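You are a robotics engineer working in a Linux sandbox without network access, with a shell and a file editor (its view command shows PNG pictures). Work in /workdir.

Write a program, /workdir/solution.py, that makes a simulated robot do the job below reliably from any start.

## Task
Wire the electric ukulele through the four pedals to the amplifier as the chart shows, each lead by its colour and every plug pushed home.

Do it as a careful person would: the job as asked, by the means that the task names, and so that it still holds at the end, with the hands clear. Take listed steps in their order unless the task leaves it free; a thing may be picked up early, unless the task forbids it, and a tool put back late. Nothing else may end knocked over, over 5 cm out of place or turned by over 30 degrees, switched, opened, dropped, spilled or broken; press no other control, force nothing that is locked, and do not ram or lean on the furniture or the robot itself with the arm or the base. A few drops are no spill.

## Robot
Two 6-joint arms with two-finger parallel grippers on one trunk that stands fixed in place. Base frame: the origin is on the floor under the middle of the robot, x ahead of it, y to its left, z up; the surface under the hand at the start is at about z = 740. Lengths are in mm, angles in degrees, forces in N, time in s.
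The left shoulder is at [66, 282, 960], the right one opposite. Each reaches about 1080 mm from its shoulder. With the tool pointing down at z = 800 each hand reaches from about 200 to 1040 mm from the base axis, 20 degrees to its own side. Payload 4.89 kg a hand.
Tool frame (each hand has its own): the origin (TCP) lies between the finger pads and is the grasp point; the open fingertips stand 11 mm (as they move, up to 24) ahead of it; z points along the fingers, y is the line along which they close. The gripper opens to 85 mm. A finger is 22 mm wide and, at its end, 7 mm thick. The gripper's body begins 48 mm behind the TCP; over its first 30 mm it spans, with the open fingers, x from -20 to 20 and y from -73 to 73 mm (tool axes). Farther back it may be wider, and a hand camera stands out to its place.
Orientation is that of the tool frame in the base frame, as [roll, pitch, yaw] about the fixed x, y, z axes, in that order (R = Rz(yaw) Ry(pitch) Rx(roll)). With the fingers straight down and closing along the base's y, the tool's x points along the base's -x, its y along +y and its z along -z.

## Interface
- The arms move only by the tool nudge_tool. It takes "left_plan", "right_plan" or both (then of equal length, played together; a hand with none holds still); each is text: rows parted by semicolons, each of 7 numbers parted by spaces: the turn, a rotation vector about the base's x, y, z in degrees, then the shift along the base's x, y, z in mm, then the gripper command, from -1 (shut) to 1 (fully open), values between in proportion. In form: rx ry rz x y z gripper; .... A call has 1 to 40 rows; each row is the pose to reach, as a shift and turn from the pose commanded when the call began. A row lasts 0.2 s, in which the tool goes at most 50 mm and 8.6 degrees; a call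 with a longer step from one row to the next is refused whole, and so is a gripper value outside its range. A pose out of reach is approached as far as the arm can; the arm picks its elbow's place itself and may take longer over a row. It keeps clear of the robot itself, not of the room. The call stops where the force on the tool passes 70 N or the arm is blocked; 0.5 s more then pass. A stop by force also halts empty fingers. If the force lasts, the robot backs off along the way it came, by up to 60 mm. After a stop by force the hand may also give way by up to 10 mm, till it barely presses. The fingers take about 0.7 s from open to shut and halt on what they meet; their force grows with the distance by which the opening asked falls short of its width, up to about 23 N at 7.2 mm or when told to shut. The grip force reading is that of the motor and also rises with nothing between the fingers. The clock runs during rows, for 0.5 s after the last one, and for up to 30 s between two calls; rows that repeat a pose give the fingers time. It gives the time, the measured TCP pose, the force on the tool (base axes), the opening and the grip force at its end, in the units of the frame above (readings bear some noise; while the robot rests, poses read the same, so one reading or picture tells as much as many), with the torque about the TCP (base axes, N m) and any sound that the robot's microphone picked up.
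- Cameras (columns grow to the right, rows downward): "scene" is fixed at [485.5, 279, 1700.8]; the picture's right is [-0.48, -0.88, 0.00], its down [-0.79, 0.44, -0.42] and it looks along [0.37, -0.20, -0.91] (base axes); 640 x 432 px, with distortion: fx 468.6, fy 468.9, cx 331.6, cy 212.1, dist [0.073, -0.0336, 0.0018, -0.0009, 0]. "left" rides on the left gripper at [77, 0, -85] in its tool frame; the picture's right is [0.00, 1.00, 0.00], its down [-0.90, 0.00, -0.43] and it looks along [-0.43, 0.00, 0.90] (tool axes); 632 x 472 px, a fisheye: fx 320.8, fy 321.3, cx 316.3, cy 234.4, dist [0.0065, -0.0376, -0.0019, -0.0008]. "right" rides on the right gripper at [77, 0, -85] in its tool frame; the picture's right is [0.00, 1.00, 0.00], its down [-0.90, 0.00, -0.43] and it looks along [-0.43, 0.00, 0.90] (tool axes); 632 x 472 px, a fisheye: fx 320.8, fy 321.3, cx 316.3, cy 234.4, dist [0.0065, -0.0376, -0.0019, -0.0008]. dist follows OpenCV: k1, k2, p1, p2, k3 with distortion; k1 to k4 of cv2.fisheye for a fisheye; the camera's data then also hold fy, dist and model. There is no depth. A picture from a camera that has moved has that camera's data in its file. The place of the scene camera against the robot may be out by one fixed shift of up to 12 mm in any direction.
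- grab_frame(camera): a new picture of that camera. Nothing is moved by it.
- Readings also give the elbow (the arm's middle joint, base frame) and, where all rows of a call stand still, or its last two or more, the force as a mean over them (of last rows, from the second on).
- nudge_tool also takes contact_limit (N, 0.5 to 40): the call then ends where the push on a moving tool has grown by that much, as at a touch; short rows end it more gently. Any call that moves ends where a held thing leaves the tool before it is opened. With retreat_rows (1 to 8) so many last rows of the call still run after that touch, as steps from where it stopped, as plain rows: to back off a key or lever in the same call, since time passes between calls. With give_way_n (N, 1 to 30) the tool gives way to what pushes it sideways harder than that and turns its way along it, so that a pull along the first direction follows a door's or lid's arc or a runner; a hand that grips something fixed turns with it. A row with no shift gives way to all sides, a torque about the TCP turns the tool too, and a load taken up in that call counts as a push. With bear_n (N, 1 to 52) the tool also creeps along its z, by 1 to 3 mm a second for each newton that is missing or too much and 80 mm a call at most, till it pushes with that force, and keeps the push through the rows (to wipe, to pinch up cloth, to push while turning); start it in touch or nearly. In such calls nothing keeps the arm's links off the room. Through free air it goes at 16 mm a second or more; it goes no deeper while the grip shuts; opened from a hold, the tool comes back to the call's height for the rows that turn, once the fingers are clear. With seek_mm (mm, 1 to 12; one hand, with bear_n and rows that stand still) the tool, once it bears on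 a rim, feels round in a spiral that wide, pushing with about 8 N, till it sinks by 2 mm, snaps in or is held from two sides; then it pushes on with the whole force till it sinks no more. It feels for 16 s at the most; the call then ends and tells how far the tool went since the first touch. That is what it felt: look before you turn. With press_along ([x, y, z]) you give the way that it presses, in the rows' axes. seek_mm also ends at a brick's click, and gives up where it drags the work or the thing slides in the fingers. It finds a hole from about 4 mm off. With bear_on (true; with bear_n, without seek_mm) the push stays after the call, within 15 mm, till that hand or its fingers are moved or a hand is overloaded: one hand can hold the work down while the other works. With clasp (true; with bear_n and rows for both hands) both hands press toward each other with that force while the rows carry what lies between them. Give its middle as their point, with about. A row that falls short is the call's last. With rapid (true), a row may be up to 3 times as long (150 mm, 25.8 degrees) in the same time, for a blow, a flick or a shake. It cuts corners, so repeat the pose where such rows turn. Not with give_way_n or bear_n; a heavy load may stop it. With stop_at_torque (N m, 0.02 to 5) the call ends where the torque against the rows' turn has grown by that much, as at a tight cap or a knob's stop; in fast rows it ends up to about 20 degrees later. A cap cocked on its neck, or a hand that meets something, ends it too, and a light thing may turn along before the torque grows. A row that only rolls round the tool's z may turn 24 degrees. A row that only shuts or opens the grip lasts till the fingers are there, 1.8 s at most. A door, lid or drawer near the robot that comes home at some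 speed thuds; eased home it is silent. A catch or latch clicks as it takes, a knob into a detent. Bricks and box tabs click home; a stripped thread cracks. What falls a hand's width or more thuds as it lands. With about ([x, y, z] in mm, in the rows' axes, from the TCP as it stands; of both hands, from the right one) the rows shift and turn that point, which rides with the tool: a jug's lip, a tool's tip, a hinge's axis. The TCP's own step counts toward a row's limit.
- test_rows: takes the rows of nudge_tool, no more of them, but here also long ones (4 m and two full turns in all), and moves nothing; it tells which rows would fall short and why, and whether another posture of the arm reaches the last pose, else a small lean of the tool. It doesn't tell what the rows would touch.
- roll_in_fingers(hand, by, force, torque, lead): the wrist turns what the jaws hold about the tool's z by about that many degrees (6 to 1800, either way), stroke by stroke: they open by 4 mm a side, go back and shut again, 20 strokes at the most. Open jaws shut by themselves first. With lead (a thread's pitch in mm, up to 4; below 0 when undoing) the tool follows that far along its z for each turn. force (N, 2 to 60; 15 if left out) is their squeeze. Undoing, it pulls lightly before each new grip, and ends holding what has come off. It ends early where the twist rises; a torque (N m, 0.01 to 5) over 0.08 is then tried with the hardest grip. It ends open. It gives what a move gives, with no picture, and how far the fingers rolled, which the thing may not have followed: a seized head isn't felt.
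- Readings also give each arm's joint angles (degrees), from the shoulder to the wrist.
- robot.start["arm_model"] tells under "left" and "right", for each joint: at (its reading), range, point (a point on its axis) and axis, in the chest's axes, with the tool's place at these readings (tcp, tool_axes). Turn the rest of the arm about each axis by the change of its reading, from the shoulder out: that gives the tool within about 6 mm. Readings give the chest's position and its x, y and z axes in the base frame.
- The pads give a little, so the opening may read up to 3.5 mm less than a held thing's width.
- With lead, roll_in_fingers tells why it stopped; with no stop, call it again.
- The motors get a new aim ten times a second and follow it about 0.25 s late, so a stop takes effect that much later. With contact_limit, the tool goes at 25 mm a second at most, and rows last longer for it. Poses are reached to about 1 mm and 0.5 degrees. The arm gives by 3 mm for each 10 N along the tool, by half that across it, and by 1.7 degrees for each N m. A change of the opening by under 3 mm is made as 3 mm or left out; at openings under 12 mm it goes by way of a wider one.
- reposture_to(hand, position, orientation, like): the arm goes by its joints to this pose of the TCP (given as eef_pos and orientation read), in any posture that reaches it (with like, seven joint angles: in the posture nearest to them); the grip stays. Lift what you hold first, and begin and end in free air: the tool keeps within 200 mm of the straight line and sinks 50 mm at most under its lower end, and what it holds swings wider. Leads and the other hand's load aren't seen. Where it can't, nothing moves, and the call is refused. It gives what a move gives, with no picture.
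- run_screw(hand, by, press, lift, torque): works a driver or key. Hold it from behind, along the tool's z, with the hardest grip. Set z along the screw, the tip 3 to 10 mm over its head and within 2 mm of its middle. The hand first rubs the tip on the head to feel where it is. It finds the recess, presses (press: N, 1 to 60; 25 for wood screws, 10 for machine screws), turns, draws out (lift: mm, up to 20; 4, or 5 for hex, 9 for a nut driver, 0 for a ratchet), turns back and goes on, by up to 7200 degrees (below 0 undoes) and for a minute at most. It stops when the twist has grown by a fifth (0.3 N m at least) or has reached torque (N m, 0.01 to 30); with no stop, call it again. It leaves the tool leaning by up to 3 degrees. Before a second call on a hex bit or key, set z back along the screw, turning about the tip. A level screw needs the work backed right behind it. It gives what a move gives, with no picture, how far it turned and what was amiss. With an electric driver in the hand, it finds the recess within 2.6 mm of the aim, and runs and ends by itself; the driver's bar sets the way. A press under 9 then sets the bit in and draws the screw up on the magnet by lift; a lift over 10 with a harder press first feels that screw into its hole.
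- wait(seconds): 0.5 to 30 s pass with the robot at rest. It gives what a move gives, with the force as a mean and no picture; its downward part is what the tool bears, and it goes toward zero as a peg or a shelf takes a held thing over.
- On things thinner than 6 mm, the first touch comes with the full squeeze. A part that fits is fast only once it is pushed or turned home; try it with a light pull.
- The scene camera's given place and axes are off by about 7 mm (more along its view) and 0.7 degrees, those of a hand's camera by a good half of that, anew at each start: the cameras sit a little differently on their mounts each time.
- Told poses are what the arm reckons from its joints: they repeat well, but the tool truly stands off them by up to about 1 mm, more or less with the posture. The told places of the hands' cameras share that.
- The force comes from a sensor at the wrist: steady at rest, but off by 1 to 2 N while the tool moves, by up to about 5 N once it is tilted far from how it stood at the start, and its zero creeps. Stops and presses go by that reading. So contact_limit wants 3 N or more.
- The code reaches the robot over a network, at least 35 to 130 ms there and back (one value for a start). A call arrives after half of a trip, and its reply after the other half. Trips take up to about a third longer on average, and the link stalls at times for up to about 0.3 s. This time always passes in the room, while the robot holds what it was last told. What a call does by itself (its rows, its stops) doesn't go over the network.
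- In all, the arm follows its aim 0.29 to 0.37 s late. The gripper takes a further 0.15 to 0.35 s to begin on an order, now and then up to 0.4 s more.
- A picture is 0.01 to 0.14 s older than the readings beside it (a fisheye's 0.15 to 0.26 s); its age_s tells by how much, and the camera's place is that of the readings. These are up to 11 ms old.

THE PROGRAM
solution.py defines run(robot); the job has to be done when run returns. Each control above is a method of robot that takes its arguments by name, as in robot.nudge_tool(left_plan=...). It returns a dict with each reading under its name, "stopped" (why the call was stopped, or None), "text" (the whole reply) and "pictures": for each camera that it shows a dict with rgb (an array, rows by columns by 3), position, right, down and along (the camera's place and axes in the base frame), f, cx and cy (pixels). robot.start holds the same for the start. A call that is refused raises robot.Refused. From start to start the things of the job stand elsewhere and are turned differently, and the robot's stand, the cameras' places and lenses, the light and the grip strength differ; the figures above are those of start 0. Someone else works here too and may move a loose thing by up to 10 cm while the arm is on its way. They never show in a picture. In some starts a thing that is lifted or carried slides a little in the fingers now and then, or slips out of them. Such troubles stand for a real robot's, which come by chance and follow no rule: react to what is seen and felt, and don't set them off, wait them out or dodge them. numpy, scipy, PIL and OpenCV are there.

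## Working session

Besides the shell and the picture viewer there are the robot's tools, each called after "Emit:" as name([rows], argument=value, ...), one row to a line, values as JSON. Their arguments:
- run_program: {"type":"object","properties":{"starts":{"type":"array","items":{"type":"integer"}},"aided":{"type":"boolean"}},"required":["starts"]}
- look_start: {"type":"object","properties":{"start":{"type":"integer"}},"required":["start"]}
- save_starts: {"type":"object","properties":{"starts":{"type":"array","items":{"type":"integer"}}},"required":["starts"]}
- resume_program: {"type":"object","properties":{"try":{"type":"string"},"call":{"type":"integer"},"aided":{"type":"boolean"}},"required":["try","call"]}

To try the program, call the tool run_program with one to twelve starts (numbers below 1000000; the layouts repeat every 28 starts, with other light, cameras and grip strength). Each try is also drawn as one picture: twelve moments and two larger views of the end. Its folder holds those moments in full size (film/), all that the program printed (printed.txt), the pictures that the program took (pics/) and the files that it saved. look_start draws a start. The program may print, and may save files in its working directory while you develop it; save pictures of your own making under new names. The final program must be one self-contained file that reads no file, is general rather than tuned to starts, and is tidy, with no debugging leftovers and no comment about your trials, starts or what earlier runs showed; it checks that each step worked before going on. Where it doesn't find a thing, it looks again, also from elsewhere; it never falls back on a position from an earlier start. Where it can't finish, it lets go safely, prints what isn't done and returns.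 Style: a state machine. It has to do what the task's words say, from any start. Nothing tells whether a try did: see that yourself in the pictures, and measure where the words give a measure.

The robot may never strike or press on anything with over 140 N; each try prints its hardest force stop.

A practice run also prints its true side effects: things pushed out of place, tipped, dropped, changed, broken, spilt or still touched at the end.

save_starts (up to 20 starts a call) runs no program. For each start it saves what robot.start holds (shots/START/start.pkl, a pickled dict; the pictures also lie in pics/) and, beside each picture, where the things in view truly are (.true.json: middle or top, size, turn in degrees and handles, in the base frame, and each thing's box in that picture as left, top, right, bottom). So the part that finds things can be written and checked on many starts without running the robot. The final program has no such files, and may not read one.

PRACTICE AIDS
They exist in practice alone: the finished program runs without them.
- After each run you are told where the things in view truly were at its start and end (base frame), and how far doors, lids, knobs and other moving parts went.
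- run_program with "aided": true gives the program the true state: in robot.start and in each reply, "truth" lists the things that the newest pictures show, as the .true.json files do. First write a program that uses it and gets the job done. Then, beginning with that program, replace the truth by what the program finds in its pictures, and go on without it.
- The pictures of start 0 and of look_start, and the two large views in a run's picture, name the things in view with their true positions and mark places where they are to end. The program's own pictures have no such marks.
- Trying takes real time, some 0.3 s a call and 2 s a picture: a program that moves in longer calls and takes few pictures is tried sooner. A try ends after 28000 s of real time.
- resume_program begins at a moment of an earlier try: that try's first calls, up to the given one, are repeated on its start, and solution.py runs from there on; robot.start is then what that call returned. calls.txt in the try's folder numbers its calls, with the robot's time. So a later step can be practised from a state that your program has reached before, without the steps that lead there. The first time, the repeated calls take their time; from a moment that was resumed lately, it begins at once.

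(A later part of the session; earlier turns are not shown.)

```bash
cd /workdir && cat dev/mk.sh && wc -l src/* && ls runs | tail -10 && ls dev
```

```text
#!/bin/bash
# mk.sh [extra.py...] : concatenates src and extras into solution.py; without extras the dbg lines are stripped
cd /workdir
python3 - "$@" <<'PY'
import sys,glob,re
parts=[open(f).read().strip('\n') for f in sorted(glob.glob('src/*.py'))+sys.argv[1:]]
s='\n\n\n'.join(parts)+'\n'
if len(sys.argv)==1: s=re.sub(r'(?m)^ *dbg\w*\(.*\n','',s)
open('solution.py','w').write(s)
PY
python3 -m py_compile solution.py
  243 src/10_core.py
  153 src/20_rig.py
  237 src/30_sight.py
  218 src/40_plugs.py
  158 src/50_plan.py
  666 src/60_job.py
 1675 total
038_start0
038_start1
038_start2
038_start3
038_start4
038_start5
039_start0
039_start1
040_start1
041_start1
base.py
cam.py
e.py
ed.py
fake.py
fake_dbg.py
gain.py
good_019.py
hooks.py
hov.py
hov2.py
inject2.py
inject3.py
kin.py
lydump.py
lyeval.py
lymiss.py
lyrule.py
mk.sh
mont.py
py
reachmap.py
solution_v_final1.py
solution_v_final2.py
stub.py
surveys.py
sv.py
t.py
t48.py
t500.py
t84.py
t84b.py
views.py
x.py
```

```bash
cd /workdir && cat src/60_job.py
```

```text
# ----------------------------------------------------------------------------------------- the job

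GRASP = Plug(np.array([4.0, 0.0, 16.5]), np.array([cos(50), 0.0, sin(50)]))  # a well-held plug, tool frame
HANG_Z, HANG_DROP, HANG_OFFSET = 970.0, 335.0, 55.0
TAKE_AZIMUTH = 140.0
PUSH_AZIMUTHS = (155.0, 210.0, 110.0)  # each new try at a socket bends the cables round it another way
NARROW, WIDE = 28.0, 44.0
HOVER = 130.0  # how high over its socket a plug arrives
PINCH_PARTS = ((0, BARREL_RADIUS, 4), (32, PIN_RADIUS, 8), (-42, CABLE_RADIUS, 7))  # place, radius and side play
PINCH_SPOTS = [(along, side * play, radius) for along, radius, play in PINCH_PARTS for side in (0, -1, 1)]
PINCH_LEANS = (0, 12, -12, 24, -24, 36, -36)
SURVEY_STANCES = ((180, 0), (250, 0), (215, 25), (180, 35), (125, 35), (110, 0))  # azimuth and lean
SURVEY_SHIFTS = np.array([(0, 0, 0), (-35, 45, 25), (25, -45, -15)], float)
TRIES_IN_A_ROW, SETBACKS_ALLOWED, COLLISIONS_ALLOWED = 3, 30, 2


@dataclass
class Socket:
    device: str
    point: np.ndarray
    filled: bool = False
    home: bool = False  # whether its plug was heard to snap in
    refusals: int = 0  # how often it would not
    proud: float = 0.0  # by how much its plug was last seen to stand out
    reseated: bool = False

    def plug(self, depth=PIN_LENGTH):
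        """A plug whose pin is that deep in this socket, or above it where the depth is below zero."""
        return Plug(self.point + (BARREL_HALF + PIN_LENGTH - depth) * Z, -Z)


@dataclass
class Lead:
    """A lead and its two sockets, by the hand that serves each."""
    colour: str
    sockets: dict
    lies_at: float  # its y on the table, infinite where that is not known
    put_off: int = 0
    bad_pinches: list = field(default_factory=list)

    @property
    def wired(self):
        return all(socket.filled for socket in self.sockets.values())

    @property
    def stuck(self):
        """Whether it is plugged into a loose device alone, which a pull on the plug would lift."""
        return [socket.device in LOOSE for socket in self.sockets.values() if socket.filled] == [True]

    def screens(self, other):
        """How much this lead, once wired, would arch between the robot and the place where another lies."""
        right, left = sorted(socket.point[1] for socket in self.sockets.values())
        return ramp(min(other.lies_at - right, left - other.lies_at), -50, 20)


@dataclass
class Pinch:
    """A way to pick up a lying plug: where the fingertips go, and the width that they will hold."""
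    merit: float
    hand: str
    pose: Pose
    plug: Plug
    spot: np.ndarray
    width: float


class Job:
    """The state machine: each state is a method that does one step and returns the next state.

    survey -> choose -> decide -> (find -> pick_up | take | dangle | insert | unplug) -> decide ...
    and, once every lead is wired, choose -> inspect (-> reseat -> inspect) -> finish.
    A step that fails raises a Setback, which leads back to decide, directly or by slacken or put_off.
    """

    def __init__(self, robot):
        self.rig = Rig(robot)
        self.plan = Planner(self.rig)
        self.leads, self.lead, self.pinch, self.taker = [], None, None, None
        self.station = None  # where a free plug hangs to be taken
        self.held = dict.fromkeys(HANDS)  # each hand's plug, in its tool frame
        self.ready = dict.fromkeys(HANDS, False)  # whether it is held fit to be pushed in
        self.setbacks, self.failed, self.streak = 0, None, 0

    def run(self):
        state = self.survey
        while state:
            try:
                state = state()
            except Exception as setback:  # a Setback, a refused call, or a fit with nothing to work on
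                print(f"{state.__name__}: {setback}")
                state = self.recover(state, setback)

    def recover(self, state, setback):
        """Has a failed step tried again; after repeated failures the lead is put down for later."""
        self.setbacks += 1
        self.streak = self.streak + 1 if state == self.failed else 1
        self.failed = state
        if state == self.survey:
            return self.survey if self.setbacks < len(SURVEY_SHIFTS) else self.finish
        unsafe = self.plan.caught or self.plan.collisions > COLLISIONS_ALLOWED
        if unsafe or self.setbacks > SETBACKS_ALLOWED or state == self.inspect:
            return self.finish
        if state == self.pick_up:
            self.lead.bad_pinches.append(self.pinch.spot)
        if isinstance(setback, Snag) and any(self.held.values()):
            return self.slacken
        return self.decide if self.streak < TRIES_IN_A_ROW else self.put_off

    # -- looking

    def views_from(self, hand, poses):
        return (self.rig.look(hand) for _ in self.plan.visit(hand, poses))

    @staticmethod
    def search(views, find):
        """Takes one more picture after another until find succeeds on those so far."""
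        seen, failure = [], Setback("there is no place to look from")
        for view in views:
            seen.append(view)
            try:
                return find(seen)
            except Setback as setback:
                failure = setback
        raise failure

    def make_room(self, hand):
        """Takes the other hand home, or farther out where a hand has reached across."""
        other = OTHER[hand]
        across = max(SIDE[other] * self.rig.aim[hand].p[1] - 80, 0)
        self.plan.travel(other, HOME[other].shifted(SIDE[other] * across * Y))

    def survey(self):
        """Finds the devices' sockets and reads from the chart which lead joins which."""
        rig, plan, shift = self.rig, self.plan, SURVEY_SHIFTS[self.setbacks]
        overviews, chart_views = [], []
        for hand in HANDS:
            self.make_room(hand)
            plan.travel(hand, Pose(shift + [760, SIDE[hand] * 130, 1020], DOWN))
            view = rig.look(hand)
            rig.gain[hand] = view.table_gain([860, SIDE[hand] * 90])
            view.rebalance(rig.gain[hand])
            overviews.append(view)
            chart_views += self.views_from(hand, [Pose(shift + [720, SIDE[hand] * 100, 1020], leaning(180, 55))])
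        inputs, outputs = self.measure_pedals(overviews, shift)
        for view in chart_views:
            view.remount(rig.mount[view.hand])
        rows, plan.solid["chart"] = read_chart(chart_views)
        middle = np.mean(list(inputs.values()) + list(outputs.values()), axis=0)
        outputs[UKULELE] = self.locate(UKULELE, "left", middle + 330 * Y)
        inputs[AMPLIFIER] = self.locate(AMPLIFIER, "right", middle - 330 * Y)
        self.station = np.array([min(middle[0] + 115, 860), 0, HANG_Z])
        for source, colour, sink in rows:
            ends = [Socket(source, outputs[source]), Socket(sink, inputs[sink])]
            ends.sort(key=lambda end: -end.point[1])
            seen = [plug.centre[1] for view in overviews for plug in self.lying(view, colour)]
            self.leads.append(Lead(colour, dict(zip(HANDS, ends)), np.mean(seen) if seen else np.inf))
        return self.choose

    def measure_pedals(self, overviews, shift):
        """The pedals' IN and OUT sockets; seen from many sides, they also tell how the cameras are mounted."""
        points = {(colour, i): point for colour in PEDALS for i, point in enumerate(find_pedal(overviews, colour))}
        middle = np.mean(list(points.values()), axis=0) + shift / 2
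        views = list(overviews)
        for hand in HANDS[::-1]:
            side = SIDE[hand]
            self.make_room(hand)
            views += self.views_from(hand, [facing(middle + side * 60 * Y, leaning(side * azimuth, lean), 230)
                                            for azimuth, lean in SURVEY_STANCES])
        sightings = []
        for view, (key, point) in itertools.product(views, points.items()):
            if norm(view.eye.p - point) < 380 and unit(view.eye.p - point)[2] > 0.55:
                marks = [mark for mark, _ in socket_marks(view, point, 10) if face_tint(view, mark, key[0]) > 0.3]
                sightings += [(view, key, view.project(mark)) for mark in marks[:1]]
        points = adjust_cameras(self.rig, sightings, points)
        inputs, outputs = {}, {}
        for colour in PEDALS:
            left, right = points[colour, 0], points[colour, 1]
            inputs[colour], outputs[colour] = read_labels(colour, points, sightings)
            yaw = angle_of(right[0] - left[0], left[1] - right[1])
            self.plan.solid[colour] = Box.standing((left + right) / 2 - 29 * heading(yaw), yaw, PEDAL_SIZE, TABLE_Z)
        return inputs, outputs

    def locate(self, device, hand, near):
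        """The socket of the ukulele or the amplifier, which stand loose; notes the room that they take."""
        outward = SIDE[hand] * Y
        poses = [facing(near + shift, leaning(azimuth, 0), 300) for shift, azimuth in (
            (0, 180), (70 * X, 160), (120 * outward, 200), (-70 * X, 180), (-100 * outward, 180))]
        point, self.plan.solid[device] = self.search(self.views_from(hand, poses),
                                                     lambda views: LOOSE[device](views[-1], near))
        return point

    # -- deciding

    def choose(self):
        """Takes on the lead that will be least in the way of the others; one that has been put off waits."""
        waiting = [lead for lead in self.leads if not lead.wired and not lead.stuck]
        if not waiting:
            return self.inspect
        self.lead = min(waiting, key=lambda lead: (
            lead.put_off, sum(lead.screens(other) for other in waiting if other is not lead)))
        self.failed = None
        return self.decide

    def decide(self):
        """Picks the step that follows from what is held and what is plugged in."""
        for hand in HANDS:
            self.ready[hand] &= self.holds(hand, 2 * BARREL_RADIUS)
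            if self.held[hand] and self.rig.empty(hand):
                dbg('LOST', hand)
                self.let_go(hand, NARROW)
        holders = [hand for hand in HANDS if self.held[hand]]
        seated = [hand for hand in HANDS if self.lead.sockets[hand].filled]
        if self.lead.wired or self.lead.stuck and not self.ready[OTHER[seated[0]]]:
            self.put_down()
            return self.choose
        if seated:
            return self.insert if self.ready[OTHER[seated[0]]] else self.unplug
        if len(holders) == 2:
            for hand in filter(self.plan.is_low, HANDS):
                self.lift(hand, self.plan.way_up(hand, self.rig.aim[hand]))
            return self.insert if all(self.ready.values()) else self.dangle
        return self.take if holders else self.find

    def slacken(self):
        """Lets go of one plug of a snagged lead; the hand that took its plug last keeps it."""
        self.let_go(min((hand for hand in HANDS if self.held[hand]), key=lambda hand: hand == self.taker), WIDE)
        return self.decide

    def put_off(self):
        """Lays a troublesome lead down, to begin it anew later."""
        self.lead.put_off += 1
        self.put_down()
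        return self.choose

    # -- holding

    def holds(self, hand, width):
        return -PAD_GIVE < self.rig.opening(hand) - width < 2.5 and not self.rig.empty(hand)

    def close_on(self, hand, plug, width=2 * BARREL_RADIUS):
        """Shuts the fingers on a plug, which they bring into their middle."""
        held = plug.into(self.rig.measured(hand))
        self.rig.grip(hand, 0)
        dbg('closed', hand, self.rig.opening(hand), held.centre.round(1), held.axis.round(3))
        if not self.holds(hand, width):
            self.let_go(hand, NARROW)
            raise Setback(f"the {hand} hand has missed the {self.lead.colour} plug")
        self.held[hand] = Plug(held.centre * [1, 0, 1], unit(held.axis * [1, 0, 1]))

    def let_go(self, hand, opening):
        self.held[hand], self.ready[hand] = None, False
        self.rig.grip(hand, opening)
        self.plan.back_off(hand)

    def lift(self, hand, path):
        """Lifts a held plug along a path; lets go of it again where a cable turns out to be caught in the fingers."""
        if not self.plan.feel(hand, path):
            self.let_go(hand, WIDE)
            raise Setback(f"the {hand} hand could not lift the {self.lead.colour} plug")

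    def put_down(self):
        """Lets go of whatever is held, the last plug just above the table behind the pedals."""
        holders = sorted((hand for hand in HANDS if self.held[hand]), key=lambda hand: self.rig.aim[hand].p[2])
        for hand in holders:
            if hand == holders[-1]:
                y = np.clip(np.mean([socket.point[1] for socket in self.lead.sockets.values()]), -200, 200)
                self.make_room(hand)
                next(self.plan.visit(hand, [Pose(np.array([self.station[0] + 40, y + aside, z]), DOWN)
                                            for z in (800, 860) for aside in (0, -70, 70, -140, 140)]), None)
            self.let_go(hand, WIDE)

    def upright(self, hand, centre, azimuth=None):
        """The pose in which a hand holds its plug pin down at a point."""
        held = self.held[hand] if self.ready[hand] else GRASP
        return holding(held, Plug(centre, -Z), SIDE[hand] * TAKE_AZIMUTH if azimuth is None else azimuth)

    def aloft(self, hand):
        """The pose from which the other plug of the held lead hangs at the station."""
        R = turn(Z, -SIDE[hand] * 35) @ turn(X, SIDE[hand] * 150) @ leaning(180, 90)
        held = self.held[hand]
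        return Pose(self.station + HANG_DROP * Z - R @ (held.centre - HANG_OFFSET * held.axis), R)

    def midway(self, hand, spread):
        """A pose halfway between upright and aloft, where the hands pass each other."""
        way = straight([self.upright(hand, self.station)], [self.aloft(hand)])[0]
        return Pose(self.station + [-30, SIDE[hand] * spread, 190], way.R[len(way.R) // 2])

    # -- picking a lead up

    def lying(self, view, colour, around=None, reach=330):
        """The plugs of a colour that a picture shows on the table, behind the pedals unless told where."""
        if around is None:
            around = np.array([self.station[0] + 20, view.eye.p[1]])
        view.rebalance(view.table_gain([self.station[0] + 30, np.clip(around[1], -150, 150)]))
        return find_lying(view, colour, around, reach, self.plan.hidden)

    def pinches(self, view, plug, hands):
        """The ways in which the hands can pinch a lying plug from above: by its barrel, its pin or its cable."""
        others = [other for lead in self.leads if not lead.wired
                  for other in self.lying(view, lead.colour, plug.centre, 60) if norm(other.centre - plug.centre) > 8]
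        foot = np.r_[plug.centre[:2], max(plug.centre[2] - BARREL_RADIUS, TABLE_Z) + 2]
        for along, aside, radius in PINCH_SPOTS:
            spot = foot + along * normal_part(plug.axis, Z) + aside * np.cross(Z, plug.axis)
< truncated lines 304-389 >
...rig.wait(2.8)
            before, view = view, self.rig.look(hand)
            if not stirred(before, view):
                break
        return view

    def approach_hanging(self, hand, plug):
        """Brings a hand up to a hanging plug, not from where its cable curves to; gives the side that it comes from."""
        def drawback(azimuth):
            return 170 * max(0, plug.axis @ heading(azimuth) - 0.1) + abs(abs(azimuth) - TAKE_AZIMUTH) / 10

        plan = self.plan
        hanging = Box(Pose(plug.centre - 80 * plug.axis, frame_along(plug.axis, X)), np.array([125, 10, 10]))
        for azimuth in sorted(SIDE[hand] * np.arange(60, 221, 20), key=drawback):
            grasp = holding(GRASP, plug, azimuth)
            plan.cables["hanging"] = hanging
            path = plan.route(hand, grasp.backed(60))
            del plan.cables["hanging"]
            if path is not None and plan.gap(hand, straight([path[-1]], [grasp])[0], cables=False) > 0:
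                plan.go({hand: path}, pace=25)
                dbg('azimuth', azimuth, len(path.p))
                return azimuth
        raise Setback(f"the {hand} hand cannot get to the hanging {self.lead.colour} plug")

    def spot_hanging(self, hand):
        """The hanging plug, and the pictures from several sides in which a hand has found it."""
        poses = [facing(self.station, leaning(SIDE[hand] * azimuth, lean), 230)
                 for azimuth, lean in ((90, 35), (140, 35), (115, 50), (165, 25))]
        self.plan.travel(hand, poses[0])
        first = self.view_at_rest(hand)
        if self.rig.empty(OTHER[hand]):
            raise Setback(f"the {self.lead.colour} lead has slipped from the {OTHER[hand]} hand")
        return self.search(self.views_from(hand, poses[1:]), lambda later: (
            find_hanging([first] + later, self.lead.colour, self.station), [first] + later))

    def take(self):
        """Lets the free plug hang from one hand and takes it with the other, ready to be pushed in."""
        rig, colour = self.rig, self.lead.colour
        hand = "right" if self.held["left"] else "left"
        self.raise_lead(OTHER[hand])
        rig.grip(hand, WIDE)
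        rough, views = self.spot_hanging(hand)
        azimuth = self.approach_hanging(hand, rough)
        views.append(rig.look(hand))
        plug = PlugFit(views, colour).refine(rough, COARSE + FINE)
        dbg('moved', (plug.tip - rough.tip).round(1), plug.centre.round(1), plug.axis.round(3))
        if norm(plug.centre - rough.centre) > 6:
            raise Setback(f"the {colour} plug does not hang still")
        rig.reach(hand, holding(GRASP, plug, azimuth), pace=12)
        self.close_on(hand, PlugFit(views + [rig.look(hand)], colour).refine(plug, FINE))
        self.ready[hand], self.taker = True, hand
        return self.decide

    def dangle(self):
        """Lets go of a plug that is not held well, so that it hangs from the other hand."""
        hand = "right" if self.ready["left"] else "left"
        holder = OTHER[hand]
        last = {hand: self.upright(hand, self.station + 25 * heading(SIDE[hand] * TAKE_AZIMUTH) + 30 * Z),
                holder: self.aloft(holder)}
        self.plan.carry([{h: self.midway(h, spread) for h in HANDS}, last] for spread in (95, 120))
        self.let_go(hand, WIDE)
        return self.decide

    # -- plugging in

    def approach_azimuth(self, hand, socket):
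        """The side on which the wrist has most room while the hand pushes a plug into a socket."""
        scores, liked = {}, PUSH_AZIMUTHS[socket.refusals % len(PUSH_AZIMUTHS)]
        for azimuth in SIDE[hand] * np.arange(110, 211, 10):
            seated = self.upright(hand, socket.plug().centre, azimuth)
            firm, soft = self.plan.room_above(hand, seated, NARROW, WITHDRAWN[OTHER[hand]])
            spare = self.rig.arms[hand].joints(self.over(hand, socket, HOVER, azimuth))[1]
            scores[azimuth] = 3 * min(firm, 10) + min(soft, 8) + 5 * min(spare, 4) - abs(abs(azimuth) - liked) / 10
        return max(scores, key=scores.get)

    def over(self, hand, socket, height, azimuth):
        """The pose in which the tip of the hand's plug is at a height above a socket."""
        return self.upright(hand, socket.plug(-height).centre, azimuth)

    def bring_pair(self, hand, socket, azimuth):
        """Brings one plug low over its socket, the other hand keeping the cable slack; gives a picture on the way."""
        other = OTHER[hand]
        aside = socket.point + SIDE[other] * 170 * Y + 40 * X
        aside[2] = max(end.point[2] for end in self.lead.sockets.values())
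        stages = [{h: self.upright(h, self.station + [0, SIDE[h] * 85, 50]) for h in HANDS}]
        top = max(HANDS, key=lambda h: self.rig.aim[h].p[2])
        if self.rig.aim[top].p[2] > HANG_Z + 250:
            stages.insert(0, {**stages[0], top: self.midway(top, 100)})
        beside = [self.upright(other, aside + 175 * Z, SIDE[other] * turned) for turned in (140, 120, 160)]
        self.plan.carry(stages + [{hand: self.over(hand, socket, HOVER, azimuth), other: pose}] for pose in beside)
        view = self.rig.look(hand)
        self.plan.carry([[{hand: self.over(hand, socket, 20, azimuth), other: self.rig.aim[other].shifted(-40 * Z)}]])
        return view

    def bring_last(self, hand, socket, azimuth):
        """Brings a lead's second plug low over its socket; gives a picture on the way."""
        self.plan.carry([[{**self.rig.aim, hand: self.over(hand, socket, 70, azimuth)}]])
        view = self.rig.look(hand)
        self.rig.line(hand, self.over(hand, socket, 20, azimuth))
        return view

    def relocate(self, hand, socket):
        """Finds a loose device's socket anew, with the hand that holds the plug for it."""
        def views():
            azimuth = self.approach_azimuth(hand, socket)
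            for turned, shift in ((0, 0), (-30, 30 * Z), (30, -SIDE[hand] * 60 * Y), (0, [-50, 0, 20])):
                pose = self.over(hand, socket, 110, azimuth + turned).shifted(70 * heading(azimuth + turned) + shift)
                stages = [{**self.rig.aim, hand: pose}]
                if self.plan.in_step(stages)[1] >= 0:
                    self.plan.carry([stages])
                    yield self.rig.look(hand)

        find = LOOSE[socket.device]
        socket.point, self.plan.solid[socket.device] = self.search(views(), lambda seen: find(seen[-1], socket.point))
        dbg('relocated', socket.point.round(1))

    def depth(self, hand, socket):
        return socket.point[2] - self.held[hand].out_of(self.rig.measured(hand)).tip[2]

    def enter(self, hand, socket, azimuth):
        """Feels for the hole with the pin and pushes; tells whether the plug has snapped home at once."""
        rig, snaps = self.rig, self.rig.snaps
        for offset in (0, 6, -6):
            start = self.over(hand, socket, 5, azimuth).shifted(offset * heading(azimuth))
            rig.reach(hand, start, pace=5, guard=8)
            rig.stay(hand, 4, bear_n=24, seek_mm=4, press_along=[0, 0, -1])
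            dbg('PUSHED', self.lead.colour, hand, azimuth, offset, 'depth', self.depth(hand, socket).round(1), rig.reading.get("heard"), rig.force(hand), [v for k, v in rig.reading.items() if 'first touch' in k])
            if rig.snaps > snaps or self.depth(hand, socket) > 7:
                rig.ease(hand)
                return rig.snaps > snaps
            rig.line(hand, start.shifted(12 * Z), pace=5)
            if not self.holds(hand, 2 * BARREL_RADIUS):
                break
        self.ready[hand] = False
        raise Setback(f"the {self.lead.colour} plug does not find its socket")

    def grasp_standing(self, hand, plug, azimuth):
        """Takes a square hold of a plug that stands in a socket."""
        self.rig.grip(hand, NARROW)
        self.rig.reach(hand, holding(GRASP, plug, azimuth), pace=5, guard=12)
        self.close_on(hand, plug)
        self.ready[hand] = True

    def press_home(self, hand, socket, azimuth, depth):
        """Takes a new hold of a plug that is part of the way in and pushes; tells whether it has snapped home."""
        rig, snaps = self.rig, self.rig.snaps
        for _ in range(4):
            depth = min(depth, PIN_LENGTH)
            self.grasp_standing(hand, socket.plug(depth), azimuth)
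            rig.line(hand, rig.aim[hand].shifted((depth - PIN_LENGTH - 16) * Z), pace=1.5, guard=28)
            rig.ease(hand)
            before, depth = depth, self.depth(hand, socket)
            dbg('PRESSED', np.round(before, 1), depth.round(1), rig.snaps > snaps, rig.force(hand))
            if rig.snaps > snaps or before > PIN_LENGTH - 6 and depth - before < 2:
                break
        return rig.snaps > snaps

    def withdraw(self, hand, socket):
        """Leaves a plug in its socket, and notes the room that it and its cable take."""
        plan, key = self.plan, (self.lead.colour, hand)
        socket.filled = True
        self.let_go(hand, NARROW)
        plan.solid[key] = Box.standing(socket.point, 0, (14, 14, 42), socket.point[2])
        plan.travel(hand, HOME[hand])
        plan.cables[key] = Box.standing(socket.point - SIDE[hand] * 20 * Y, 0, (30, 60, 75), socket.point[2])

    def insert(self):
        """Pushes one plug home; a pedal's socket comes before that of a device that stands loose.

        A plug that a cable keeps from its seat is drawn out for a new try, unless a loose device would come with it.
        """
        sockets = self.lead.sockets
        hand = min((hand for hand in HANDS if not sockets[hand].filled), key=lambda hand: sockets[hand].device in LOOSE)
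        socket = sockets[hand]
        if socket.device in LOOSE:
            self.relocate(hand, socket)
        azimuth = self.approach_azimuth(hand, socket)
        bring = self.bring_pair if self.held[OTHER[hand]] else self.bring_last
        views = [bring(hand, socket, azimuth), self.rig.look(hand)]
        if not self.holds(hand, 2 * BARREL_RADIUS):
            raise Setback(f"the {self.lead.colour} plug has slipped in the {hand} hand")
        self.held[hand] = find_held(views, self.lead.colour, self.held[hand])
        marks = socket_marks(views[-1], socket.point, 6)
        dbg('marks', [((mark - socket.point).round(1), round(score, 2)) for mark, score in marks])
        if marks and marks[0][1] > 0.7:
            socket.point = marks[0][0]
        elif socket.device in LOOSE and not marks:
            raise Setback(f"the socket for the {self.lead.colour} plug is no longer where it was")
        socket.home = (self.enter(hand, socket, azimuth)
                       or self.press_home(hand, socket, azimuth, self.depth(hand, socket)))
        if not socket.home and socket.device not in LOOSE and socket.refusals < TRIES_IN_A_ROW:
            socket.refusals += 1
            self.rig.line(hand, self.rig.aim[hand].shifted((PIN_LENGTH + 15) * Z), pace=3)
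            raise Setback(f"something keeps the {self.lead.colour} plug from going home")
        self.withdraw(hand, socket)
        return self.decide

    def approach_standing(self, hand, socket):
        """Brings an empty hand up to the plug in a socket; gives the side from which it comes."""
        for boxes in (self.plan.solid, self.plan.cables):
            boxes.pop((self.lead.colour, hand), None)
        self.plan.travel(OTHER[hand], WITHDRAWN[OTHER[hand]])
        self.rig.grip(hand, NARROW)
        azimuth = self.approach_azimuth(hand, socket)
        near = holding(GRASP, socket.plug(), azimuth).backed(50)
        self.plan.travel(hand, near.shifted([-30, 0, 90]))
        self.rig.line(hand, near, pace=15)
        return azimuth

    def unplug(self):
        """Pulls out a plug whose mate has got away, so that the lead can hang from it again."""
        hand = "left" if self.lead.sockets["left"].filled else "right"
        socket = self.lead.sockets[hand]
        self.put_down()
        azimuth = self.approach_standing(hand, socket)
        socket.filled = False
        self.grasp_standing(hand, socket.plug(), azimuth)
        stopped = self.rig.line(hand, self.rig.aim[hand].shifted(40 * Z), pace=3)
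        dbg('PULLED', stopped, self.rig.opening(hand), self.rig.force(hand))
        if stopped or not self.holds(hand, 2 * BARREL_RADIUS):
            self.withdraw(hand, socket)
            raise Setback(f"the {self.lead.colour} plug does not come out")
        return self.decide

    # -- ending

    def inspect(self):
        """Looks over all plugs from the front; one that has come out or stands proud is seen to."""
        views = []
        points = sorted((socket.point for lead in self.leads for socket in lead.sockets.values()), key=lambda p: -p[1])
        for hand, row in zip(HANDS, (points, points[::-1])):
            self.make_room(hand)
            self.rig.grip(hand, FULL_OPENING)
            views += self.views_from(hand, [facing(np.mean(row[i:i + 3], axis=0), leaning(azimuth, 30), 300)
                                            for i in (0, 3) for azimuth in (180, SIDE[hand] * 145)])
        for lead in self.leads:
            for socket in lead.sockets.values():
                socket.proud = stand_out(views, lead.colour, socket.plug(), socket.point) if socket.filled else 0.0
                if socket.proud > PIN_LENGTH:
                    self.lead, socket.filled = lead, False
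                    return self.decide
        return self.reseat if self.doubtful() else self.finish

    def doubtful(self):
        return [(lead, hand, socket) for lead in self.leads for hand, socket in lead.sockets.items()
                if socket.filled and not socket.reseated and (socket.proud > 1.2 or not socket.home)]

    def reseat(self):
        """Pushes once more on each plug that has not snapped in or seems to stand proud."""
        for lead, hand, socket in self.doubtful():
            self.lead, socket.reseated = lead, True
            azimuth = self.approach_standing(hand, socket)
            with suppress(Setback):
                socket.home |= self.press_home(hand, socket, azimuth, PIN_LENGTH - socket.proud)
            self.withdraw(hand, socket)
        return self.inspect

    def finish(self):
        """Empties and clears the hands, and tells what is not done."""
        with suppress(Exception):
            self.put_down()
        for hand in HANDS:
            with suppress(Exception):
                self.rig.grip(hand, FULL_OPENING)
                self.plan.travel(hand, HOME[hand])
        undone = [lead.colour for lead in self.leads
                  if not lead.wired or any(not socket.home or socket.proud > 3 for socket in lead.sockets.values())]
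        if not self.leads:
            print("Not done: the devices and the chart were not made out, so nothing is wired.")
        elif undone:
            print("Not done: these leads are not home at both ends:", ", ".join(undone))
        else:
            print("All leads are wired.")
        return None


def run(robot):
    Job(robot).run()
```

```bash
cd /workdir && sed -n 300,392p src/60_job.py
```

```text
                  for other in self.lying(view, lead.colour, plug.centre, 60) if norm(other.centre - plug.centre) > 8]
        foot = np.r_[plug.centre[:2], max(plug.centre[2] - BARREL_RADIUS, TABLE_Z) + 2]
        for along, aside, radius in PINCH_SPOTS:
            spot = foot + along * normal_part(plug.axis, Z) + aside * np.cross(Z, plug.axis)
            drawback = abs(along) / 5 + abs(aside) / 3 + 40 * clutter(view, plug, along, aside, radius, NARROW)
            drawback += 30 * ramp(room_among(others, spot, plug.axis, NARROW), 3, -2)
            drawback += 20 * sum(norm(spot - place) < 15 for place in self.lead.bad_pinches)
            for hand, lean in itertools.product(hands, PINCH_LEANS):
                R = leaning(angle_of(plug.axis[1], plug.axis[0]), lean)
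                pose = Pose(spot - FINGERTIP * R[:, 2] + FINGER_HALF_WIDTH * sin(abs(lean)) * Z, R)
                firm, soft = self.plan.room_above(hand, pose, NARROW, HOME[OTHER[hand]])
                if firm > 4:
                    merit = min(firm, 15) + min(soft, 10) / 2 + SIDE[hand] * spot[1] / 50 - abs(lean) / 4 - drawback
                    yield Pinch(merit, hand, pose, plug, spot, 2 * radius)

    def best(self, pinches):
        if not pinches:
            raise Setback(f"no {self.lead.colour} plug is seen where a hand can take it")
        dbg('pinch', *[(b.hand, round(b.merit, 1), b.plug.centre.round(1), b.width, (b.pose.p - b.plug.centre).round(1)) for b in [max(pinches, key=lambda pinch: pinch.merit)]][0])
        return max(pinches, key=lambda pinch: pinch.merit)

    def overviews(self):
        """Pictures of the table behind the pedals, by the nearer hand first and then from ever other places."""
        hands = HANDS if self.lead.lies_at > 0 else HANDS[::-1]
        for x, y, azimuth, lean in ((20, 130, 180, 15), (90, 60, 120, 0), (-10, 280, 200, 0)):
            for hand in hands:
                self.make_room(hand)
                self.rig.grip(hand, FULL_OPENING)
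                middle = np.array([self.station[0] + x, SIDE[hand] * y, TABLE_Z])
                yield from self.views_from(hand, [facing(middle, leaning(SIDE[hand] * azimuth, lean), 330)])
            hands = hands[::-1]

    def find(self):
        """Looks for the lead's plugs on the table and settles how to pick one up."""
        pinches = []
        for count, view in enumerate(self.overviews(), 1):
            for plug in self.lying(view, self.lead.colour):
                pinches += self.pinches(view, plug, HANDS)
            if pinches and (self.best(pinches).merit > 15 or count >= 2 + 2 * self.lead.put_off):
                break
        self.pinch = self.best(pinches)
        return self.pick_up

    def pick_up(self):
        """Looks at the chosen plug from near by, pinches it and lifts it off the table."""
        rig, hand, place = self.rig, self.pinch.hand, self.pinch.plug.centre

        def best_in_sight(views):
            plugs = self.lying(views[-1], self.lead.colour, place, 70)
            return self.best([pinch for plug in plugs for pinch in self.pinches(views[-1], plug, [hand])])

        self.make_room(hand)
        rig.grip(hand, NARROW)
        poses = [self.pinch.pose.shifted(110 * Z)]
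        poses += [facing(place, leaning(azimuth, lean), 240)
                  for azimuth, lean in ((180, -25), (115, 0), (245, 0), (180, 20))]
        self.pinch = pinch = self.search(self.views_from(hand, poses), best_in_sight)
        self.plan.travel(hand, pinch.pose.shifted(110 * Z))
        stopped = rig.line(hand, pinch.pose.shifted(20 * Z), guard=12) or rig.line(hand, pinch.pose, pace=5, guard=8)
        if stopped and norm(rig.aim[hand].p - pinch.pose.p) > 5:
            self.let_go(hand, NARROW)
            raise Setback(f"something is in the way of the {hand} hand's fingers")
        self.close_on(hand, pinch.plug, pinch.width)
        self.raise_lead(hand)
        return self.decide

    # -- getting both plugs upright into the hands

    def raise_lead(self, hand):
        """Lifts the held plug, first straight up, until the other one hangs at the station."""
        start, goal = self.rig.aim[hand], self.aloft(hand)
        if norm(start.p - goal.p) < 10:
            return
        self.make_room(hand)
        up = self.plan.way_up(hand, start)
        for share in (1, 0.6, 0.3, 0):
            high = goal.shifted(share * (np.clip(start.p[1], -300, 300) - goal.p[1]) * Y)
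            low = high.shifted(min(max(start.p[2], 1060) - high.p[2], 0) * Z)
            turning = self.rig.arms[hand].swing(up[-1], low)
            rest = Pose.joined(straight([low], [high]) + straight([high], [goal]))
            if self.plan.gap(hand, Pose.joined([turning, rest]), cables=False) > 0:
                self.lift(hand, Pose.joined([up, turning]))
                return self.plan.go({hand: rest}, pace=15)
        raise Setback(f"the {hand} hand cannot lift the lead")

    def view_at_rest(self, hand):
        """A picture taken once the hanging plug has stopped swinging."""
        view = self.rig.look(hand)
        for _ in range(12):
            self.rig.wait(2.8)
            before, view = view, self.rig.look(hand)
            if not stirred(before, view):
                break
```

```bash
cd /workdir && cat src/50_plan.py src/20_rig.py
```

```text
# ---------------------------------------------------------------------------------------- planning

OUT_OF_REACH = -1000.0
CLEAR_Z = 1000.0  # a tool this high is clear of the wired cables
SNAG = 15.0  # the pull on a hand that tells of a caught cable
ESCAPES = ((-60, 0, 40), (70, 0, 0), (0, 70, 20), (0, -70, 20))
HOME = {hand: Pose(np.array([600.0, SIDE[hand] * 400, 1080]), DOWN) for hand in HANDS}
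WITHDRAWN = {hand: HOME[hand].shifted(-200 * X) for hand in HANDS}


def facing(target, R, distance):
    """The tool pose with frame R whose camera has the target a little above its picture's middle."""
    return Pose(target - R @ (np.array([77, 0, -85]) + distance * unit([-0.25, 0, 0.97])), R)


class Planner:
    """Knows what is in the way, and moves the arms round it."""

    def __init__(self, rig):
        self.rig = rig
        self.solid = {"table": Box.standing((1000, 0), 0, (820, 2000, 40), TABLE_Z - 40)}
        self.cables = {}
        self.collisions = 0
        self.caught = False  # whether a hand hangs in a cable

    def hidden(self, eye, points):
        """Which of the points an eye cannot see for the chart, a pedal or the amplifier."""
        sight = points[:, None] + np.linspace(0.02, 0.8, 40)[:, None] * (eye - points)[:, None]
        return np.any([self.solid[name].distance(sight).min(axis=-1) < 6
                       for name in PEDALS + (AMPLIFIER, "chart")], axis=0)

    def clearance(self, hand, poses, opening=None, pads=True, cables=True, beside=None):
        """For each of a stack of poses, the gap to the nearest thing, or OUT_OF_REACH."""
        rig, other = self.rig, OTHER[hand]
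        centres, radii = rig.arms[hand].balls(poses, rig.opening(hand) if opening is None else opening)
        if not pads:
            centres, radii = centres[:, PAD_BALLS:], radii[PAD_BALLS:]
        boxes = list(self.solid.values()) + (list(self.cables.values()) if cables else [])
        gaps = [(box.distance(centres) - radii).min(axis=-1) for box in boxes]
        others, other_radii = rig.arms[other].balls(beside or rig.aim[other], rig.opening(other))
        between = norm(centres[:, :, None] - others[..., None, :, :]) - radii[:, None] - other_radii
        gaps.append(between.min(axis=(1, 2)) - 10)
        least_spare = min(0, rig.arms[hand].joints(rig.aim[hand])[1] - 1)
        return np.where(rig.arms[hand].joints(poses)[1] > least_spare, np.min(gaps, axis=0), OUT_OF_REACH)

    def gap(self, hand, path, opening=None, **options):
        """The least clearance along a path, which the joints must be able to follow without a jump."""
        joints = self.rig.arms[hand].joints(path)[0]
        smooth = np.abs(np.diff(joints, axis=0)).max(initial=0) < 25
        return self.clearance(hand, path, opening, **options).min() if smooth else OUT_OF_REACH

    def room_above(self, hand, pose, opening, beside):
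        """The clearance on the last of the way straight down to a pose: from firm things, and from the cables too."""
        way = straight([pose.shifted(130 * Z)], [pose], 12)[0]
        return [self.gap(hand, way, opening, pads=False, cables=cables, beside=beside) for cables in (False, True)]

    def within_reach(self, hand, path):
        """The first part of a path, as far as the arm can follow it with ease."""
        easy = self.rig.arms[hand].joints(path)[1] > 3
        return path[:max(1, np.argmin(np.r_[easy, False]))]

    def route(self, hand, goal):
        """A free way for an empty hand: the direct one if there is, else one over higher or nearer poses."""
        arm, start = self.rig.arms[hand], self.rig.aim[hand]
        ends = self.clearance(hand, Pose.stack([start, goal]))
        if ends[1] < 0:
            return None
        away = np.array([-60, SIDE[hand] * 60, 60])
        exits, entries = ([pose.shifted(60 * Z), pose.backed(70), pose.shifted(away), pose.shifted(2 * away)]
                          for pose in (start, goal))
        options = [[]] + [[via] for via in exits + entries + [HOME[hand]]]
        options += [[a, b] for a, b in zip(exits, entries)] + [[a, HOME[hand], b] for a in exits for b in entries]
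        for vias in options:
            stops = [start] + vias + [goal]
            if (arm.joints(Pose.stack(stops[1:]))[1] > 0).all():
                path = Pose.joined([arm.swing(a, b) for a, b in zip(stops, stops[1:])])
                needed = np.minimum(ends[0] + 0.2 * norm(path.p - start.p), ends[1] + 0.2 * norm(path.p - goal.p)) - 3
                if (self.clearance(hand, path) > np.minimum(needed, 20)).all():
                    return path
        return None

    def go(self, paths, pace=40.0):
        """Follows paths; gently with a lead in the fingers or round a hand, for a brisk pull would tear it."""
        gentle = self.caught or any(self.rig.asked[hand] == 0 for hand in paths)
        stopped = self.rig.follow(paths, pace, SNAG if gentle else None)
        if stopped and "as much as was asked" in stopped:
            raise Snag("a hand is held back")
        if stopped:
            self.collisions += "force" in stopped or "blocked" in stopped
            raise Setback(stopped)

    def feel(self, hand, path):
        """Follows a path gently and tells whether it got through; a hand that is held back returns along it."""
        stopped = self.rig.follow({hand: path}, guard=SNAG)
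        if stopped:
            now = self.rig.aim[hand]
            dbg('CAUGHT', hand, path.p[0].round(), now.p.round(), self.rig.force(hand))
            back = path[np.argmin(norm(path.p - now.p) + turn_between(path.R, now.R))::-1]
            self.go({hand: back[:max(1, len(back.p) - 2)]}, pace=12)
        return not stopped

    def is_low(self, hand):
        return self.rig.aim[hand].p[2] < CLEAR_Z - 50

    def way_up(self, hand, pose):
        return self.within_reach(hand, straight([pose], [pose.shifted(max(CLEAR_Z - pose.p[2], 0) * Z)])[0])

    def ways_out(self, hand):
        """Paths from among the cables: first straight back and up, then by way of places to each side."""
        start = self.rig.aim[hand]
        behind = self.within_reach(hand, straight([start], [start.backed(80)])[0])
        yield Pose.joined([behind, self.way_up(hand, behind[-1])])
        for escape in ESCAPES:
            aside = behind[len(behind.p) // 2].shifted(escape)
            path = Pose.joined(straight([self.rig.aim[hand]], [aside]) + [self.way_up(hand, aside)])
            if self.gap(hand, path, pads=False, cables=False) > 0:
                yield path

    def back_off(self, hand):
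        """Draws an open hand from among the cables; where one catches on it, it works itself free."""
        if not any(self.feel(hand, path) for _ in range(3) for path in self.ways_out(hand)):
            self.caught = True
            raise Setback(f"the {hand} hand is caught on a cable")

    def travel(self, hand, goal):
        if norm(goal.p - self.rig.aim[hand].p) + turn_between(goal.R, self.rig.aim[hand].R) < 4:
            return
        path = self.route(hand, goal)
        if path is None:
            raise Setback(f"the {hand} hand has no free way")
        self.go({hand: path})

    def visit(self, hand, poses):
        """Takes a hand to one after another of those poses that it can get to, and yields at each."""
        for pose in poses:
            if self.route(hand, pose) is not None:
                self.travel(hand, pose)
                yield pose

    def in_step(self, stages):
        """Straight paths for both hands through stages, each a pose for every hand, and their least clearance."""
        stages = [self.rig.aim] + stages
        legs = [straight([a[hand] for hand in HANDS], [b[hand] for hand in HANDS]) for a, b in zip(stages, stages[1:])]
        paths = {hand: Pose.joined([leg[i] for leg in legs]) for i, hand in enumerate(HANDS)}
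        return paths, min(self.gap(hand, paths[hand], beside=paths[OTHER[hand]], cables=False, pads=False)
                          for hand in HANDS)

    def carry(self, choices, pace=25.0):
        """Moves both hands in step by the first roomy enough of several series of stages."""
        plans = []
        for stages in choices:
            plans.append(self.in_step(stages))
            if plans[-1][1] > 12:
                break
        paths, gap = max(plans, key=lambda plan: plan[1])
        if gap < 0:
            raise Setback("the hands have no free way together")
        self.go(paths, pace)


# ----------------------------------------------------------------------------------------- cameras

SIGHT_RADIUS, FINGERS_ROW = 230, 35  # pixels from a picture's middle: to its edge, and down to the fingers


class View:
    """One picture of a hand camera, with that camera's mounting error taken out."""

    def __init__(self, picture, hand, tool, opening, mount, gain):
        self.hand, self.tool, self.opening = hand, tool, opening
        left, _, right = np.linalg.svd(np.array([picture["right"], picture["down"], picture["along"]], float).T)
        self.told = Pose(np.array(picture["position"], float), left @ right)
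        self.focal = np.array([picture["f"], picture.get("fy", picture["f"])])
        self.centre = np.array([picture["cx"], picture["cy"]])
        self.dist = np.array(picture["dist"], float)
        self.raw = np.asarray(picture["rgb"])
        self.remount(mount)
        self.rebalance(gain)

    def remount(self, mount):
        twist = Rotation.from_rotvec(mount[3:], degrees=True).as_matrix()
        self.eye = Pose(self.told.out(mount[:3]), self.told.R @ twist)

    def rebalance(self, gain):
        self.gain, self.rgb = gain, (self.raw * gain).astype(np.float32)

    def table_gain(self, middle):
        """The gain of each colour that makes the table round a point read 100, if enough of it is in sight."""
        points = patch(np.r_[middle[:2], TABLE_Z], 110, 5)
        offsets = self.project(points) - self.centre
        table = self.sample(self.raw, points)[(norm(offsets) < SIGHT_RADIUS) & (offsets[..., 1] < FINGERS_ROW)]
        return 100 / np.maximum(np.median(table, axis=0), 10) if len(table) > 200 else self.gain

    def in_tool_frame(self):
        view = copy.copy(self)
        view.eye = Pose(self.tool.into(self.eye.p), self.tool.R.T @ self.eye.R)
        return view

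    def project(self, points):
        local = self.eye.into(points)
        radius = norm(local[..., :2]) + 1e-9
        angle = np.minimum(np.arctan2(radius, local[..., 2]), 1.4)
        bent = angle * (1 + sum(k * angle ** (2 * i + 2) for i, k in enumerate(self.dist)))
        return self.centre + self.focal * local[..., :2] * (bent / radius)[..., None]

    def sample(self, image, points):
        """Values of an image of this view's size at a two-dimensional array of points."""
        pixels = self.project(points).astype(np.float32)
        return cv2.remap(image, pixels[..., 0], pixels[..., 1], cv2.INTER_LINEAR)


# ------------------------------------------------------------------------------------------ motion

STIFFNESS = 3.0  # N for each mm that a tool is held back


class Rig:
    """The two arms: their readings, their commanded poses and the calls that move them."""

    def __init__(self, robot):
        self.robot = robot
        self.reading = robot.start
        self.arms = {hand: Arm(robot.start, hand) for hand in HANDS}
        self.aim = {hand: self.measured(hand) for hand in HANDS}
        self.asked = {hand: min(self.opening(hand), FULL_OPENING) for hand in HANDS}
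        self.mount = {hand: np.zeros(6) for hand in HANDS}
        self.gain = {hand: np.ones(3) for hand in HANDS}
        self.snaps = 0  # how many have been heard

    def measured(self, hand):
        frame = Rotation.from_euler("xyz", self.reading[hand + "_orientation"], degrees=True).as_matrix()
        return Pose(np.array(self.reading[hand + "_eef_pos"], float), frame)

    def opening(self, hand):
        return self.reading[hand + "_opening"]

    def empty(self, hand):
        """Whether the fingers have shut on nothing."""
        return self.opening(hand) < 0.4

    def force(self, hand):
        return np.array(self.reading[hand + "_contact_force"], float)

    def look(self, hand):
        picture = self.robot.grab_frame(camera=hand)["pictures"][hand]
        return View(picture, hand, self.measured(hand), self.opening(hand), self.mount[hand], self.gain[hand])

    def call(self, rows, **options):
        """Plays each hand's poses as the rows of one call; tells why it was stopped, or None."""
        for hand, poses in rows.items():
            start = self.aim[hand]
            turns = Rotation.from_matrix(poses.R @ start.R.T).as_rotvec(degrees=True)
            grips = np.full((len(turns), 1), 2 * self.asked[hand] / FULL_OPENING - 1)
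            table = np.hstack([turns, poses.p - start.p, grips])
            options[hand + "_plan"] = "; ".join(" ".join(f"{v:.3f}" for v in row) for row in table)
        self.reading = self.robot.nudge_tool(**options)
        self.snaps += "snap" in str(self.reading.get("heard"))
        stopped = self.reading["stopped"]
        for hand, poses in rows.items():
            self.aim[hand] = self.measured(hand) if stopped else poses[-1]
        return stopped

    def stay(self, hand, count, **options):
        return self.call({hand: Pose.stack([self.aim[hand]] * count)}, **options)

    def wait(self, seconds):
        self.reading = self.robot.wait(seconds=seconds)

    def grip(self, hand, opening):
        if abs(opening - self.asked[hand]) > 1:
            self.asked[hand] = opening
            self.stay(hand, 4)

    def follow(self, paths, pace=40.0, guard=None):
        """Follows finely sampled paths in step, at pace mm a row; with guard it ends at a push of that many N."""
        ways = {hand: Pose.joined([Pose.stack([self.aim[hand]]), path]) for hand, path in paths.items()}
        steps = np.max([np.maximum(norm(np.diff(way.p, axis=0)) / pace, turn_between(way.R[1:], way.R[:-1]) / 7.5)
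                        for way in ways.values()], axis=0)
        rows, load = [], 0.0
        for i, step in enumerate(steps):
            if load + step > 1 and i:
                rows.append(i)
                load = 0.0
            load += step
        rows += [len(steps)] * 3
        options = {"contact_limit": guard} if guard else {}
        while rows:
            turned = np.any([turn_between(way.R[rows], self.aim[hand].R) > 150 for hand, way in ways.items()], axis=0)
            count = min(40, np.argmax(turned) if turned.any() else len(rows))
            stopped = self.call({hand: way[rows[:count]] for hand, way in ways.items()}, **options)
            if stopped:
                return stopped
            rows = rows[count:]
        self.aim.update({hand: self.measured(hand) for hand in paths})
        return None

    def line(self, hand, goal, pace=30.0, guard=None):
        return self.follow({hand: straight([self.aim[hand]], [goal], min(pace, 8.0))[0]}, pace, guard)

    def reach(self, hand, goal, pace, guard=None):
        """Goes straight to a pose, and then makes up for what is missing."""
        stopped = self.line(hand, goal, pace, guard)
        if not stopped and norm(self.aim[hand].p - goal.p) > 0.8:
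            return self.line(hand, goal, pace, guard)
        return stopped

    def ease(self, hand):
        """Takes the push off a hand that bears down."""
        push = self.force(hand)[2]
        if push > 6:
            self.line(hand, self.aim[hand].shifted(push / STIFFNESS * Z), pace=3)
```

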